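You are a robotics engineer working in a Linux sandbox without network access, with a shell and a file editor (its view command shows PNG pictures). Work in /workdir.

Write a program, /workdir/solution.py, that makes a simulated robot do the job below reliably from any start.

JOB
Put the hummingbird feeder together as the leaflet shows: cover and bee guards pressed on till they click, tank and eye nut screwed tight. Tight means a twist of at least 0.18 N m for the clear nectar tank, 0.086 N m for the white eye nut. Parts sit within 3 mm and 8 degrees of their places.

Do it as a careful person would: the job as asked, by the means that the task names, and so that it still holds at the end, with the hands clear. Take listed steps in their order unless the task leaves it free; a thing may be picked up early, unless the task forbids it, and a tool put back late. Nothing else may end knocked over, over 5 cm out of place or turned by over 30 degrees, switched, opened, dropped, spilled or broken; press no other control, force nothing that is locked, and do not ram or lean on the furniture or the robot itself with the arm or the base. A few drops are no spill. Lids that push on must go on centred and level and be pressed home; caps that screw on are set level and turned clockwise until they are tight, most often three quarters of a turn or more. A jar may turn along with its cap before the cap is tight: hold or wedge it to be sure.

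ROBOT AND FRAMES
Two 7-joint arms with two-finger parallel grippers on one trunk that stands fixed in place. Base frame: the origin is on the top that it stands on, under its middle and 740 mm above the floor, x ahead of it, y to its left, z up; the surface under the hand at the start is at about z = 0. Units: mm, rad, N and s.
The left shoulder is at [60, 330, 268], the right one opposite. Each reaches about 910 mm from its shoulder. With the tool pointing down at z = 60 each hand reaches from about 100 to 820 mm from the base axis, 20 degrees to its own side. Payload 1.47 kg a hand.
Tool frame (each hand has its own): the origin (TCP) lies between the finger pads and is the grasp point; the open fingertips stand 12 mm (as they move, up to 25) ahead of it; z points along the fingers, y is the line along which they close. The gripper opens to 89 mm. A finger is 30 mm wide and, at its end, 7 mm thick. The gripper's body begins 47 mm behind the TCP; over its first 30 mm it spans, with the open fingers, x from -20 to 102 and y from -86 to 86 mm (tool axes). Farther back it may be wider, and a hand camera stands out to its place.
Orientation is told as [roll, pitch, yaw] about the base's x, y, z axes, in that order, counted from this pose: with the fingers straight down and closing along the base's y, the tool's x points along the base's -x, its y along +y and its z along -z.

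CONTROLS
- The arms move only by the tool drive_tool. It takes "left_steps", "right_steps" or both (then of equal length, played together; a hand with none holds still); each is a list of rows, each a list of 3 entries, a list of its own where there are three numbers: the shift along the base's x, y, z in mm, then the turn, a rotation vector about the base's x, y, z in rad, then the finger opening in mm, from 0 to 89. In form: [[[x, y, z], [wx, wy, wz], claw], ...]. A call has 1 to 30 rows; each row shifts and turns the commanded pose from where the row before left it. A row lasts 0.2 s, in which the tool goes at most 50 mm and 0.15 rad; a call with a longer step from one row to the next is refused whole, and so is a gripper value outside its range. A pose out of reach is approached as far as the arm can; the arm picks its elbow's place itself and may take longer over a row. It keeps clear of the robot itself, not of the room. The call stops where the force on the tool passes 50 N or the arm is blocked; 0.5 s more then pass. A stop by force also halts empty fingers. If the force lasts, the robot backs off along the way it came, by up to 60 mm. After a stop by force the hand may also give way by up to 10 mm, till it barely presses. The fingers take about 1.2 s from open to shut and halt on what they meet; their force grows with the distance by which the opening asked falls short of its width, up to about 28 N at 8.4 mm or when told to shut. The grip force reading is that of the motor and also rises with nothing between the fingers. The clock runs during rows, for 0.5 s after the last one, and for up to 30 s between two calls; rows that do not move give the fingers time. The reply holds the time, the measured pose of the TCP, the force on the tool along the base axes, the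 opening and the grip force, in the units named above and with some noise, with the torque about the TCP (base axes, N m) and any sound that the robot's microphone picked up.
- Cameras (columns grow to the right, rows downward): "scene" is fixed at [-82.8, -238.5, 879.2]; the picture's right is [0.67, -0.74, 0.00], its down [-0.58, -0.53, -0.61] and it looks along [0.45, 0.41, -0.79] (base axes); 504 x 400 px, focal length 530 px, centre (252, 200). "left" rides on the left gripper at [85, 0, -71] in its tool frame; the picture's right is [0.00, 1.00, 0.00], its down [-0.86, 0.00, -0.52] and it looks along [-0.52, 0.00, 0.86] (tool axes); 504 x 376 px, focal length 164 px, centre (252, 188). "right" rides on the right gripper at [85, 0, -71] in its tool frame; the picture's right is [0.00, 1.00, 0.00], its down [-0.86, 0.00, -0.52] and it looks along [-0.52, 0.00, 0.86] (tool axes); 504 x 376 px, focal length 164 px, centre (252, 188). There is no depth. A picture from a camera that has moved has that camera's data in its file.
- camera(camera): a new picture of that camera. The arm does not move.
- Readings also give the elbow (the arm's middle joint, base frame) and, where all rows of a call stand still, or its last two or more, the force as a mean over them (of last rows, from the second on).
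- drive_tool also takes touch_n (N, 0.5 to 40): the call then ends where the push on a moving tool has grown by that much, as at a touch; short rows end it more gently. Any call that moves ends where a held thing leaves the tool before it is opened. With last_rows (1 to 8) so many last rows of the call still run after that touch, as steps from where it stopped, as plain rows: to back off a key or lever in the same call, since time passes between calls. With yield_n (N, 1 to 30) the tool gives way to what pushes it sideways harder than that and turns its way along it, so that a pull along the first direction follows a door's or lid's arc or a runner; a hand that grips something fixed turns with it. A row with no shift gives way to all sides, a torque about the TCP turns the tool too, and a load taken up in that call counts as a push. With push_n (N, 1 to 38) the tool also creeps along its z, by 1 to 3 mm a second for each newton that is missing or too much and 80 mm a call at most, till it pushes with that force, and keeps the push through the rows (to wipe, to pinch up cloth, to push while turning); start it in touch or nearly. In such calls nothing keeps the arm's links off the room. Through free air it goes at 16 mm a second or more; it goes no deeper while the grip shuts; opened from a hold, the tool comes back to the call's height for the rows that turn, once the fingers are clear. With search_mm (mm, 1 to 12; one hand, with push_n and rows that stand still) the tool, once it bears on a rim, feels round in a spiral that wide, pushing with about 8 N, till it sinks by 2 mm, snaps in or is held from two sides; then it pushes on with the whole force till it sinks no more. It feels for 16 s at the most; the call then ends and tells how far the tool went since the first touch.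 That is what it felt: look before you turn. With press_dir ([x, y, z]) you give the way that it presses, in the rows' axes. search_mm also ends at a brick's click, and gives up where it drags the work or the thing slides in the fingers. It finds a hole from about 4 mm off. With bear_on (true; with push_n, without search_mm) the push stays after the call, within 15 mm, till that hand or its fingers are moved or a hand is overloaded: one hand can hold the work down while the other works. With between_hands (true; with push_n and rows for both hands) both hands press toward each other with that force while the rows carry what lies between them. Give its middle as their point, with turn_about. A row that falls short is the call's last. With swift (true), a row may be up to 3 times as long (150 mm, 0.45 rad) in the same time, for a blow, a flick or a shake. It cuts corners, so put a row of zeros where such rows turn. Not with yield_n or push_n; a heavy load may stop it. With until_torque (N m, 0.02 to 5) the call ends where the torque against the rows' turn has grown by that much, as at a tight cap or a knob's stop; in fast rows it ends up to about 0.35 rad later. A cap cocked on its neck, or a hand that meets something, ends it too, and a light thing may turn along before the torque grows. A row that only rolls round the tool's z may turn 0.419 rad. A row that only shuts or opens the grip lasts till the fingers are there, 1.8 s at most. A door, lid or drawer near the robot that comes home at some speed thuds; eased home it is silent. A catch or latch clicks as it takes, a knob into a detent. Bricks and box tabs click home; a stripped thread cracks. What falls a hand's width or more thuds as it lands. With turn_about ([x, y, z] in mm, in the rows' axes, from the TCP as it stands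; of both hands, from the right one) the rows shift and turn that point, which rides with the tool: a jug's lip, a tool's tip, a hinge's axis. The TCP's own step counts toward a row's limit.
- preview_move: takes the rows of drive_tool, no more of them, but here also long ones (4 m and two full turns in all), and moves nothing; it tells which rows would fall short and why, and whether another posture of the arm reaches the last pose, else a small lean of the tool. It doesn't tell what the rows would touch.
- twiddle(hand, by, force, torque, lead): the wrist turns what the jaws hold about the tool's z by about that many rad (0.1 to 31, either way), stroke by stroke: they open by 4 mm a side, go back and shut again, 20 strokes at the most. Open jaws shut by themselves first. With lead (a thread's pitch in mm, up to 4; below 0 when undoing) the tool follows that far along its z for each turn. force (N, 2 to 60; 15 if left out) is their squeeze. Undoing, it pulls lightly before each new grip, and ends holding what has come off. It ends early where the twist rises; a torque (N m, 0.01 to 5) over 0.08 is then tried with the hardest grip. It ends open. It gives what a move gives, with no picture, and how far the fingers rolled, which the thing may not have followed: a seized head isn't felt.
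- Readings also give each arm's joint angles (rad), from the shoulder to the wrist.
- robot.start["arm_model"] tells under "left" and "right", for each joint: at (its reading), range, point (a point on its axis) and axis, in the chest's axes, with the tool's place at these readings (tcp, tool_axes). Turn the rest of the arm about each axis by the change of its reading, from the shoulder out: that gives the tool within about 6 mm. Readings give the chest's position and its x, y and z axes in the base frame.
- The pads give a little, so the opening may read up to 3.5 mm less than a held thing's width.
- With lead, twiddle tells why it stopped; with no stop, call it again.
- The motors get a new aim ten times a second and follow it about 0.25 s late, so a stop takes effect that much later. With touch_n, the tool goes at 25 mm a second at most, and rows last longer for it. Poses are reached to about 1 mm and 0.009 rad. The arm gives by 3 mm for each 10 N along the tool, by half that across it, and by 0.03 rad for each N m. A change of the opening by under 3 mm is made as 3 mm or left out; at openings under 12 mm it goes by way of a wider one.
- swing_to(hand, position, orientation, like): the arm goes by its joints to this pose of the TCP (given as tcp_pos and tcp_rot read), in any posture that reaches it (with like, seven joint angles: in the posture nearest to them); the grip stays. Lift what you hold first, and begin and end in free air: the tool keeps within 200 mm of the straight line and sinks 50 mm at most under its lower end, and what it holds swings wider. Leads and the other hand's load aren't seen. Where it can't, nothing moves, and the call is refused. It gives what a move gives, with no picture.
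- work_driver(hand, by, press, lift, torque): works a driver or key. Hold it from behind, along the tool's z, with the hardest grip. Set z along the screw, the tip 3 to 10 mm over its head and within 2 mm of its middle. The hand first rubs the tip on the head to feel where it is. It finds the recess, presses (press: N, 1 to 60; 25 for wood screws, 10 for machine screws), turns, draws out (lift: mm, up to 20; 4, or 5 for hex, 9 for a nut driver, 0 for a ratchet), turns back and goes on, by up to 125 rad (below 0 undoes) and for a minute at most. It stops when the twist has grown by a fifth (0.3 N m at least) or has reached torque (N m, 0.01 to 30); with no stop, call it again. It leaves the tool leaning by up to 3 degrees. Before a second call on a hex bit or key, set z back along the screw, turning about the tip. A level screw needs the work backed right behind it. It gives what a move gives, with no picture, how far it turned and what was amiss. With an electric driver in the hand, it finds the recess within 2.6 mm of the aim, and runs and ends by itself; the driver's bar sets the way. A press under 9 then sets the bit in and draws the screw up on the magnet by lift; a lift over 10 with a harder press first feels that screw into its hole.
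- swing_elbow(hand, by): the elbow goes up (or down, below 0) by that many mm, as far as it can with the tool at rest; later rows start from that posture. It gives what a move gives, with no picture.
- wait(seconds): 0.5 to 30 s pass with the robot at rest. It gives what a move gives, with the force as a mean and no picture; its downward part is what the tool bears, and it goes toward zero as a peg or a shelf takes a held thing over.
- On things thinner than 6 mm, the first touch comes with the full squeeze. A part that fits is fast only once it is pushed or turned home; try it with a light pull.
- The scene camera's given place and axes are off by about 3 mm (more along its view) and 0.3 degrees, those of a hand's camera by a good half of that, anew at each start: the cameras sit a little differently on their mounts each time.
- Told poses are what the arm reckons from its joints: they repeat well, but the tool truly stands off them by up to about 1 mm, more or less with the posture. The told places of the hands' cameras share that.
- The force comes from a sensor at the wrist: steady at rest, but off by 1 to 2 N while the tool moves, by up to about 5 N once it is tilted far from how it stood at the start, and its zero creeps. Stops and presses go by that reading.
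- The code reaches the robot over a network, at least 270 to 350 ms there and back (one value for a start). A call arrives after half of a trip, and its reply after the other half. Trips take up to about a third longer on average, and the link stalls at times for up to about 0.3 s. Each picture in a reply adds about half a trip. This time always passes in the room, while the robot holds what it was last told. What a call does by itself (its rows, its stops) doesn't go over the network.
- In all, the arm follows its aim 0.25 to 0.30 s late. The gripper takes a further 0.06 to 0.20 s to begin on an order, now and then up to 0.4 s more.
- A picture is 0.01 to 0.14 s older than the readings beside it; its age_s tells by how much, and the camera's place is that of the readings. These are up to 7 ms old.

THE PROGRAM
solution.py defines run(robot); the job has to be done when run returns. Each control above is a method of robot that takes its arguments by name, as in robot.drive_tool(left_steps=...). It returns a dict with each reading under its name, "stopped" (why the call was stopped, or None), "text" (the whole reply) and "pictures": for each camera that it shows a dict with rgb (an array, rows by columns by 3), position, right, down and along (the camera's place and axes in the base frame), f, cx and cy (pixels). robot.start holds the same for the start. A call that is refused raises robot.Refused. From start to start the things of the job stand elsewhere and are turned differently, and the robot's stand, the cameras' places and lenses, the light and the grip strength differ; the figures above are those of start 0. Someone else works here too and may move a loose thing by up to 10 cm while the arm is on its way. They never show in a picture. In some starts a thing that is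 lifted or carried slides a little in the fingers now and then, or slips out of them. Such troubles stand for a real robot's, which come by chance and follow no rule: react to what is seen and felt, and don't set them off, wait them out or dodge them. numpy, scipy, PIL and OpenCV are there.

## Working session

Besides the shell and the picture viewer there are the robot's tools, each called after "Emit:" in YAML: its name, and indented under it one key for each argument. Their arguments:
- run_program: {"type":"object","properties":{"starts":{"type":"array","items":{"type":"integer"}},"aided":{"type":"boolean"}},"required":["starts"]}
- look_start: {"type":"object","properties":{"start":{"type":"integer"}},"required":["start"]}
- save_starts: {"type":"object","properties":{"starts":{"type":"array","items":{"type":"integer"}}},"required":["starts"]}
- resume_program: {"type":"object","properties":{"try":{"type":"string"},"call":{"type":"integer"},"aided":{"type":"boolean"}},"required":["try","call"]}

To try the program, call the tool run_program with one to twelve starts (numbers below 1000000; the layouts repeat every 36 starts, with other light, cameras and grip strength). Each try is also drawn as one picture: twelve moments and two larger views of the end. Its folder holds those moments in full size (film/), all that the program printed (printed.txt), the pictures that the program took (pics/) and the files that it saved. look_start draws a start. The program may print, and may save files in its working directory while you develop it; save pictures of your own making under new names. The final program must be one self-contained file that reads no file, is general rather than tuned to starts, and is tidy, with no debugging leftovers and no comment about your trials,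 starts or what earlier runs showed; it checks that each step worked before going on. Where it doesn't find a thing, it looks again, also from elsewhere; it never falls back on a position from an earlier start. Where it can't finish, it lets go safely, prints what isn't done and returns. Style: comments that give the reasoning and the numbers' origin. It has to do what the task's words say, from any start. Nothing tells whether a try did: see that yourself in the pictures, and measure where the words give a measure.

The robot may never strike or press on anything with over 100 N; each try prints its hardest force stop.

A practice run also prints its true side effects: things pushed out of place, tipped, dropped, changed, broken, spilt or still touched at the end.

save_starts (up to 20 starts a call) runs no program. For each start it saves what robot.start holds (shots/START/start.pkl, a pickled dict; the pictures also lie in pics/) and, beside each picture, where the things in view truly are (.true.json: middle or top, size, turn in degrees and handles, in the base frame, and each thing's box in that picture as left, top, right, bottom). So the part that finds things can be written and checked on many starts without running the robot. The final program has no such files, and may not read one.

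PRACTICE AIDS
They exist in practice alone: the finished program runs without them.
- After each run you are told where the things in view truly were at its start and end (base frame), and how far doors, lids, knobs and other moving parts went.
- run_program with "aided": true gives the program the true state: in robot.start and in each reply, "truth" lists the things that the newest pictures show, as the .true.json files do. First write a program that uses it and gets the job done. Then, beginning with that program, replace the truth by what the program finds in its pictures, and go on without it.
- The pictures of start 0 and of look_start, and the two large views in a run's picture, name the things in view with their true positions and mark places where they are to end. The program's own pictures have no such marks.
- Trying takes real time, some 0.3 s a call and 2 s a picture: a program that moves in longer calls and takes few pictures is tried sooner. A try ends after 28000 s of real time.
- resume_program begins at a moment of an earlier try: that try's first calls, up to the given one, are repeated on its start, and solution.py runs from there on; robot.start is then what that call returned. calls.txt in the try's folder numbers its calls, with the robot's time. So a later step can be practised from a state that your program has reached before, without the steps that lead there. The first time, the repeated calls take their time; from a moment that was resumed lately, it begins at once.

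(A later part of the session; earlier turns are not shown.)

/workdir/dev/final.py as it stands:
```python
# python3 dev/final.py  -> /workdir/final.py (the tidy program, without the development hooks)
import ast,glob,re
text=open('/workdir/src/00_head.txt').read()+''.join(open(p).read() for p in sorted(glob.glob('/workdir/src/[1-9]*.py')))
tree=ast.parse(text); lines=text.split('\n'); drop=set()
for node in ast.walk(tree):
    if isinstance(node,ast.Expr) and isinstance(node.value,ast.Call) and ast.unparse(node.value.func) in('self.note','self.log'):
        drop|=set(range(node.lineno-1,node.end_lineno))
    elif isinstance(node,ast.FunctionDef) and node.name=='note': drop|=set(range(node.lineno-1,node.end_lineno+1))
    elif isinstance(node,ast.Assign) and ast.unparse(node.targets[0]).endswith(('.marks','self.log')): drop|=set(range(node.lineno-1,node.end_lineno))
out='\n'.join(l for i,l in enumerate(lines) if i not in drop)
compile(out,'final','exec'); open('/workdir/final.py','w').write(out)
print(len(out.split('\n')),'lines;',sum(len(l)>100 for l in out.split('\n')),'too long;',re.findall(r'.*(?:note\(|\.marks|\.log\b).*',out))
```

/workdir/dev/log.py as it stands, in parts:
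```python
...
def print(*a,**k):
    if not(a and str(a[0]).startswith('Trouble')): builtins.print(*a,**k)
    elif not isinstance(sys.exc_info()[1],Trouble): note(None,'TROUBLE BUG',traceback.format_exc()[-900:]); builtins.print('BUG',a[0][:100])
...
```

```bash
cd /workdir && wc -l solution.py && cmp solution.py final.py && sed -n 935,960p solution.py && ls runs | tail -5
```

```text
3043 solution.py
        eye = picture.eye
        scale = (eye[2] - z) / np.maximum(eye[2] - clouds[..., 2:], 0.4 * (eye[2] - z))
        cast = eye[:2] + (clouds[..., :2] - eye[:2]) * scale
        cells = np.round((cast - near[:2]) / cell).astype(int)
        half = int(np.abs(cells).max()) + len(ring) // 2 + 1
        ticks = np.arange(-half - slide, half + slide + 1) * cell
        x, y = np.meshgrid(near[0] + ticks, near[1] + ticks)
        uv = picture.project(np.stack([x, y, np.full(x.shape, z)], -1))
        known = sample(usable, uv)
        colour = cv2.morphologyEx(sample(picture.share(kind.colour), uv) * known,
                                  cv2.MORPH_CLOSE, patch) * known
        for total, spots in zip(totals, cells + half):
            shape = np.zeros((2 * half + 1,) * 2, np.float32)
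            shape[spots[:, 1], spots[:, 0]] = 1
            shape = cv2.erode(cv2.dilate(shape, SQUARE, anchor=(0, 0)), SQUARE, anchor=(1, 1))
            pairs = (colour, shape), (known, shape), (colour, cv2.dilate(shape, ring) - shape)
            total += np.array([cv2.matchTemplate(*p, cv2.TM_CCORR) for p in pairs]) / shape.sum()
    both, seen, beside = totals.transpose(1, 0, 2, 3)
    # Of an outline that is mostly hidden, the hidden part counts against it.
    scores = both / (np.maximum(seen, 0.6 * len(views)) + beside)
    out = []
    for X, score in zip(guesses, scores):
        j, i = np.unravel_index(score.argmax(), score.shape)
        out.append((float(score[j, i]), shifted(X, np.array([i - slide, j - slide, 0]) * cell)))
    return sorted(out, key=lambda pair: -pair[0])

058_start81
058_start82
058_start83
059_start79
060_start81
```

Emit:
run_program:
  starts: [84,85,86,87,88,89]

```text
start 84: the program ran to its end; ended at 1902 s after 1055 calls; force stops 0; side effects: none; picture: runs/061_start84/film.png
truly, at the start (base frame, mm): feeder basin middle [452.0, -209.0, 12.0], turned 80.0 degrees; green perch middle [475.0, -408.0, 8.0], turned 9.0 degrees; white feeder flower middle [300.0, -729.0, 6.0], turned -88.0 degrees; green perch middle [337.0, -553.0, 8.0], turned -111.0 degrees; white feeder flower middle [231.0, -731.0, 6.0], turned -10.0 degrees; green perch middle [460.0, -654.0, 8.0], turned -159.0 degrees; white feeder flower middle [313.0, -344.0, 6.0], turned -157.0 degrees; green perch middle [324.0, -266.0, 8.0], turned 141.0 degrees; white feeder flower middle [382.0, -393.0, 6.0], turned 126.0 degrees; red rain hat middle [484.0, -24.0, 15.0], turned -70.0 degrees; green ant moat middle [358.0, -36.0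, 11.0], turned 145.0 degrees; feeder cover middle [196.0, -88.0, 16.0], turned -36.0 degrees; yellow bee guard middle [302.0, -673.0, 8.0], turned -164.0 degrees; yellow bee guard middle [487.0, -579.0, 8.0], turned -50.0 degrees; yellow bee guard middle [157.0, -307.0, 8.0], turned -17.0 degrees; yellow bee guard middle [101.0, -415.0, 8.0], turned -130.0 degrees
truly, at the end (base frame, mm): feeder basin middle [435.0, -209.0, 12.0], turned 22.0 degrees; green perch middle [447.0, -119.0, 29.0], turned 83.0 degrees; white feeder flower middle [482.0, -215.0, 34.0], turned -6.0 degrees; green perch middle [424.0, -298.0, 29.0], turned -97.0 degrees; green perch middle [346.0, -197.0, 29.0], turned 173.0 degrees; white feeder flower middle [389.0, -203.0, 34.0], turned 173.0 degrees; green perch middle [525.0, -221.0, 29.0], turned -7.0 degrees; white feeder flower middle [430.0, -254.0, 34.0], turned 46.0 degrees; red rain hat middle [435.0, -209.0, 151.0], turned -112.0 degrees; green ant moat middle [436.0, -208.0, 177.0], turned 80.0 degrees; feeder cover middle [435.0, -209.0, 32.0], turned -97.0 degrees; yellow bee guard middle [441.0, -163.0, 47.0], turned 168.0 degrees; yellow bee guard middle [390.0, -203.0, 47.0], turned -46.0 degrees; yellow bee guard middle [481.0, -215.0, 47.0], turned -46.0 degrees; yellow bee guard middle [429.0, -254.0, 47.0], turned -148.0 degrees; clear nectar tank middle [435.0, -209.0, 114.0], turned -110.0 degrees
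The tank is screwed on with 0.29 N m.
The eye nut is screwed on with 0.13 N m.
The feeder is put together.

start 85: the program ran to its end; ended at 1847 s after 1038 calls; force stops 0; side effects: none; picture: runs/061_start85/film.png
truly, at the start (base frame, mm): feeder basin middle [358.0, -29.0, 12.0], turned -71.0 degrees; green perch middle [380.0, -400.0, 8.0], turned 62.0 degrees; white feeder flower middle [161.0, -194.0, 6.0], turned 129.0 degrees; green perch middle [382.0, -277.0, 8.0], turned 92.0 degrees; white feeder flower middle [509.0, -183.0, 6.0], turned -29.0 degrees; green perch middle [407.0, -199.0, 8.0], turned 21.0 degrees; white feeder flower middle [487.0, -59.0, 6.0], turned 15.0 degrees; green perch middle [133.0, -479.0, 8.0], turned -173.0 degrees; white feeder flower middle [448.0, -279.0, 6.0], turned 115.0 degrees; red rain hat middle [448.0, 147.0, 15.0], turned -157.0 degrees; green ant moat middle [245.0, 348.0, 11.0], turned 173.0 degrees; feeder cover middle [151.0, 91.0, 16.0], turned -3.0 degrees; yellow bee guard middle [475.0, -5.0, 8.0], turned -129.0 degrees; yellow bee guard middle [324.0, -196.0, 8.0], turned -86.0 degrees; yellow bee guard middle [609.0, -393.0, 8.0], turned -115.0 degrees; yellow bee guard middle [456.0, -481.0, 8.0], turned 149.0 degrees
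truly, at the end (base frame, mm): feeder basin middle [362.0, -32.0, 12.0], turned -125.0 degrees; green perch middle [340.0, -119.0, 29.0], turned -105.0 degrees; white feeder flower middle [350.0, -76.0, 34.0], turned 111.0 degrees; green perch middle [385.0, 55.0, 29.0], turned 75.0 degrees; white feeder flower middle [317.0, -22.0, 34.0], turned -123.0 degrees; green perch middle [449.0, -55.0, 29.0], turned -15.0 degrees; white feeder flower middle [408.0, -44.0, 34.0], turned -16.0 degrees; green perch middle [275.0, -9.0, 29.0], turned 165.0 degrees; white feeder flower middle [373.0, 13.0, 34.0], turned 147.0 degrees; red rain hat middle [363.0, -32.0, 151.0], turned 158.0 degrees; green ant moat middle [363.0, -32.0, 177.0], turned 101.0 degrees; feeder cover middle [362.0, -32.0, 32.0], turned -15.0 degrees; yellow bee guard middle [407.0, -44.0, 47.0], turned -175.0 degrees; yellow bee guard middle [318.0, -20.0, 47.0], turned -125.0 degrees; yellow bee guard middle [374.0, 13.0, 47.0], turned -127.0 degrees; clear nectar tank middle [362.0, -32.0, 114.0], turned -147.0 degrees
Trouble: the bee guard has slipped out.
Trouble: the grip on the bee guard failed.
The tank is screwed on with 0.28 N m.
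The eye nut is screwed on with 0.14 N m.
The feeder is put together.

start 86: the program ran to its end; ended at 2093 s after 1125 calls; force stops 0; side effects: none; picture: runs/061_start86/film.png
truly, at the start (base frame, mm): feeder basin middle [444.0, -225.0, 12.0], turned 56.0 degrees; green perch middle [568.0, -345.0, 8.0], turned -61.0 degrees; white feeder flower middle [707.0, -288.0, 6.0], turned 125.0 degrees; green perch middle [777.0, -456.0, 8.0], turned 16.0 degrees; white feeder flower middle [591.0, -213.0, 6.0], turned 127.0 degrees; green perch middle [639.0, -391.0, 8.0], turned 31.0 degrees; white feeder flower middle [660.0, -472.0, 6.0], turned -89.0 degrees; green perch middle [322.0, -376.0, 8.0], turned -151.0 degrees; white feeder flower middle [405.0, -514.0, 6.0], turned 41.0 degrees; red rain hat middle [360.0, 13.0, 15.0], turned -122.0 degrees; green ant moat middle [120.0, 136.0, 11.0], turned 38.0 degrees; feeder cover middle [138.0, -103.0, 16.0], turned 111.0 degrees; yellow bee guard middle [535.0, -389.0, 8.0], turned -151.0 degrees; yellow bee guard middle [530.0, -102.0, 8.0], turned 172.0 degrees; yellow bee guard middle [481.0, -612.0, 8.0], turned 6.0 degrees; clear nectar tank middle [373.0, 239.0, 27.0], turned -16.0 degrees
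truly, at the end (base frame, mm): feeder basin middle [455.0, -223.0, 12.0], turned 17.0 degrees; green perch middle [542.0, -245.0, 29.0], turned -14.0 degrees; white feeder flower middle [498.0, -233.0, 34.0], turned 129.0 degrees; green perch middle [477.0, -136.0, 29.0], turned 76.0 degrees; white feeder flower middle [410.0, -211.0, 34.0], turned 96.0 degrees; green perch middle [433.0, -310.0, 29.0], turned -104.0 degrees; green perch middle [367.0, -202.0, 29.0], turned 166.0 degrees; white feeder flower middle [444.0, -268.0, 34.0], turned -32.0 degrees; red rain hat middle [454.0, -222.0, 151.0], turned -166.0 degrees; green ant moat middle [454.0, -223.0, 177.0], turned -39.0 degrees; feeder cover middle [455.0, -223.0, 32.0], turned -14.0 degrees; yellow bee guard middle [499.0, -234.0, 47.0], turned 165.0 degrees; yellow bee guard middle [444.0, -268.0, 47.0], turned -46.0 degrees; clear nectar tank middle [455.0, -223.0, 114.0], turned -58.0 degrees; white eye nut middle [455.0, -223.0, 209.0], turned -44.0 degrees
Trouble: the perch is not in its seat.
Trouble: the grip on the flower failed.
The tank is screwed on with 0.32 N m.
Trouble: the eye nut has slipped out.
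The eye nut is screwed on with 0.13 N m.
The feeder is put together.

start 87: the program ran to its end; ended at 1672 s after 948 calls; force stops 0; side effects: none; picture: runs/061_start87/film.png
truly, at the start (base frame, mm): feeder basin middle [388.0, 41.0, 12.0], turned -99.0 degrees; green perch middle [375.0, -271.0, 8.0], turned 111.0 degrees; white feeder flower middle [273.0, 151.0, 6.0], turned -128.0 degrees; green perch middle [403.0, -97.0, 8.0], turned -78.0 degrees; white feeder flower middle [510.0, -120.0, 6.0], turned 5.0 degrees; green perch middle [519.0, 6.0, 8.0], turned 52.0 degrees; white feeder flower middle [219.0, 77.0, 6.0], turned 159.0 degrees; green perch middle [551.0, -216.0, 8.0], turned 2.0 degrees; white feeder flower middle [329.0, -97.0, 6.0], turned 142.0 degrees; red rain hat middle [469.0, 205.0, 15.0], turned 177.0 degrees; green ant moat middle [135.0, 406.0, 11.0], turned 58.0 degrees; feeder cover middle [295.0, 313.0, 16.0], turned -94.0 degrees; yellow bee guard middle [161.0, -99.0, 8.0], turned 70.0 degrees; yellow bee guard middle [565.0, -168.0, 8.0], turned -49.0 degrees; yellow bee guard middle [438.0, -242.0, 8.0], turned 23.0 degrees; yellow bee guard middle [464.0, -199.0, 8.0], turned -90.0 degrees
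truly, at the end (base frame, mm): feeder basin middle [396.0, 39.0, 12.0], turned -137.0 degrees; green perch middle [306.0, 44.0, 29.0], turned 177.0 degrees; white feeder flower middle [349.0, 42.0, 34.0], turned 177.0 degrees; green perch middle [391.0, -51.0, 29.0], turned -93.0 degrees; white feeder flower middle [399.0, 85.0, 34.0], turned 16.0 degrees; green perch middle [400.0, 129.0, 29.0], turned 87.0 degrees; green perch middle [486.0, 34.0, 29.0], turned -3.0 degrees; white feeder flower middle [441.0, 37.0, 34.0], turned 141.0 degrees; red rain hat middle [396.0, 39.0, 151.0], turned 144.0 degrees; green ant moat middle [396.0, 40.0, 177.0], turned -53.0 degrees; feeder cover middle [396.0, 39.0, 32.0], turned -93.0 degrees; yellow bee guard middle [398.0, 85.0, 47.0], turned 73.0 degrees; yellow bee guard middle [442.0, 37.0, 47.0], turned -135.0 degrees; yellow bee guard middle [350.0, 42.0, 47.0], turned -98.0 degrees; clear nectar tank middle [396.0, 39.0, 114.0], turned 61.0 degrees; white eye nut middle [396.0, 39.0, 209.0], turned -135.0 degrees
The tank is screwed on with 0.28 N m.
The eye nut is screwed on with 0.15 N m.
The feeder is put together.

start 88: the program ran to its end; ended at 1617 s after 969 calls; force stops 0; side effects: none; picture: runs/061_start88/film.png
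truly, at the start (base frame, mm): feeder basin middle [395.0, -219.0, 12.0], turned 26.0 degrees; green perch middle [156.0, -678.0, 8.0], turned 145.0 degrees; white feeder flower middle [276.0, -322.0, 6.0], turned 173.0 degrees; green perch middle [545.0, -562.0, 8.0], turned -75.0 degrees; white feeder flower middle [172.0, -236.0, 6.0], turned -121.0 degrees; green perch middle [382.0, -335.0, 8.0], turned 55.0 degrees; white feeder flower middle [438.0, -614.0, 6.0], turned 17.0 degrees; green perch middle [337.0, -559.0, 8.0], turned -37.0 degrees; white feeder flower middle [512.0, -402.0, 6.0], turned -149.0 degrees; red rain hat middle [571.0, 15.0, 15.0], turned 96.0 degrees; green ant moat middle [257.0, 172.0, 11.0], turned -133.0 degrees; feeder cover middle [274.0, 5.0, 16.0], turned -174.0 degrees; yellow bee guard middle [230.0, -215.0, 8.0], turned 54.0 degrees; yellow bee guard middle [449.0, -361.0, 8.0], turned 77.0 degrees; yellow bee guard middle [508.0, -283.0, 8.0], turned -5.0 degrees; yellow bee guard middle [415.0, -557.0, 8.0], turned -141.0 degrees
truly, at the end (base frame, mm): feeder basin middle [408.0, -219.0, 12.0], turned -94.0 degrees; green perch middle [401.0, -129.0, 29.0], turned 95.0 degrees; white feeder flower middle [413.0, -264.0, 34.0], turned 58.0 degrees; green perch middle [498.0, -212.0, 29.0], turned 5.0 degrees; white feeder flower middle [363.0, -221.0, 34.0], turned 41.0 degrees; green perch middle [415.0, -308.0, 29.0], turned -85.0 degrees; white feeder flower middle [455.0, -216.0, 34.0], turned -68.0 degrees; green perch middle [319.0, -226.0, 29.0], turned -175.0 degrees; white feeder flower middle [404.0, -173.0, 34.0], turned 166.0 degrees; red rain hat middle [408.0, -219.0, 151.0], turned -4.0 degrees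; green ant moat middle [409.0, -219.0, 177.0], turned 78.0 degrees; feeder cover middle [408.0, -219.0, 32.0], turned 5.0 degrees; yellow bee guard middle [454.0, -215.0, 47.0], turned -124.0 degrees; yellow bee guard middle [405.0, -173.0, 47.0], turned -25.0 degrees; yellow bee guard middle [412.0, -264.0, 47.0], turned -108.0 degrees; yellow bee guard middle [363.0, -222.0, 47.0], turned 91.0 degrees
The tank is screwed on with 0.27 N m.
Trouble: the eye nut has slipped out.
The eye nut is screwed on with 0.15 N m.
The feeder is put together.

start 89: the program ran to its end; ended at 1691 s after 947 calls; force stops 0; side effects: none; picture: runs/061_start89/film.png
truly, at the start (base frame, mm): feeder basin middle [385.0, -65.0, 12.0], turned -100.0 degrees; green perch middle [387.0, -421.0, 8.0], turned 51.0 degrees; white feeder flower middle [469.0, -347.0, 6.0], turned 101.0 degrees; green perch middle [380.0, -536.0, 8.0], turned -166.0 degrees; white feeder flower middle [505.0, -582.0, 6.0], turned 171.0 degrees; green perch middle [408.0, -200.0, 8.0], turned -179.0 degrees; white feeder flower middle [513.0, -171.0, 6.0], turned 11.0 degrees; green perch middle [229.0, -540.0, 10.0], turned 58.0 degrees; white feeder flower middle [532.0, -515.0, 6.0], turned 115.0 degrees; red rain hat middle [607.0, 31.0, 15.0], turned 51.0 degrees; green ant moat middle [321.0, 145.0, 11.0], turned -118.0 degrees; feeder cover middle [190.0, -18.0, 16.0], turned -107.0 degrees; yellow bee guard middle [457.0, -479.0, 8.0], turned -72.0 degrees; yellow bee guard middle [530.0, -368.0, 8.0], turned -90.0 degrees; yellow bee guard middle [149.0, -379.0, 8.0], turned -133.0 degrees; yellow bee guard middle [515.0, -334.0, 8.0], turned -160.0 degrees
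truly, at the end (base frame, mm): feeder basin middle [390.0, -71.0, 12.0], turned -143.0 degrees; green perch middle [480.0, -83.0, 29.0], turned -8.0 degrees; white feeder flower middle [344.0, -63.0, 34.0], turned 101.0 degrees; white feeder flower middle [384.0, -115.0, 34.0], turned 120.0 degrees; green perch middle [301.0, -59.0, 29.0], turned 172.0 degrees; white feeder flower middle [437.0, -76.0, 34.0], turned 67.0 degrees; green perch middle [379.0, -160.0, 29.0], turned -98.0 degrees; red rain hat middle [390.0, -70.0, 151.0], turned 13.0 degrees; green ant moat middle [390.0, -70.0, 177.0], turned -162.0 degrees; feeder cover middle [390.0, -71.0, 32.0], turned 172.0 degrees; yellow bee guard middle [384.0, -116.0, 47.0], turned -138.0 degrees; yellow bee guard middle [345.0, -64.0, 47.0], turned -38.0 degrees; yellow bee guard middle [436.0, -77.0, 47.0], turned -129.0 degrees; clear nectar tank middle [390.0, -71.0, 114.0], turned -6.0 degrees; white eye nut middle [390.0, -71.0, 209.0], turned 65.0 degrees; perch rack middle [288.0, -452.0, 10.0], turned -91.0 degrees
Trouble: the grip on the cover failed.
The tank is screwed on with 0.30 N m.
The eye nut is screwed on with 0.13 N m.
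The feeder is put together.
```

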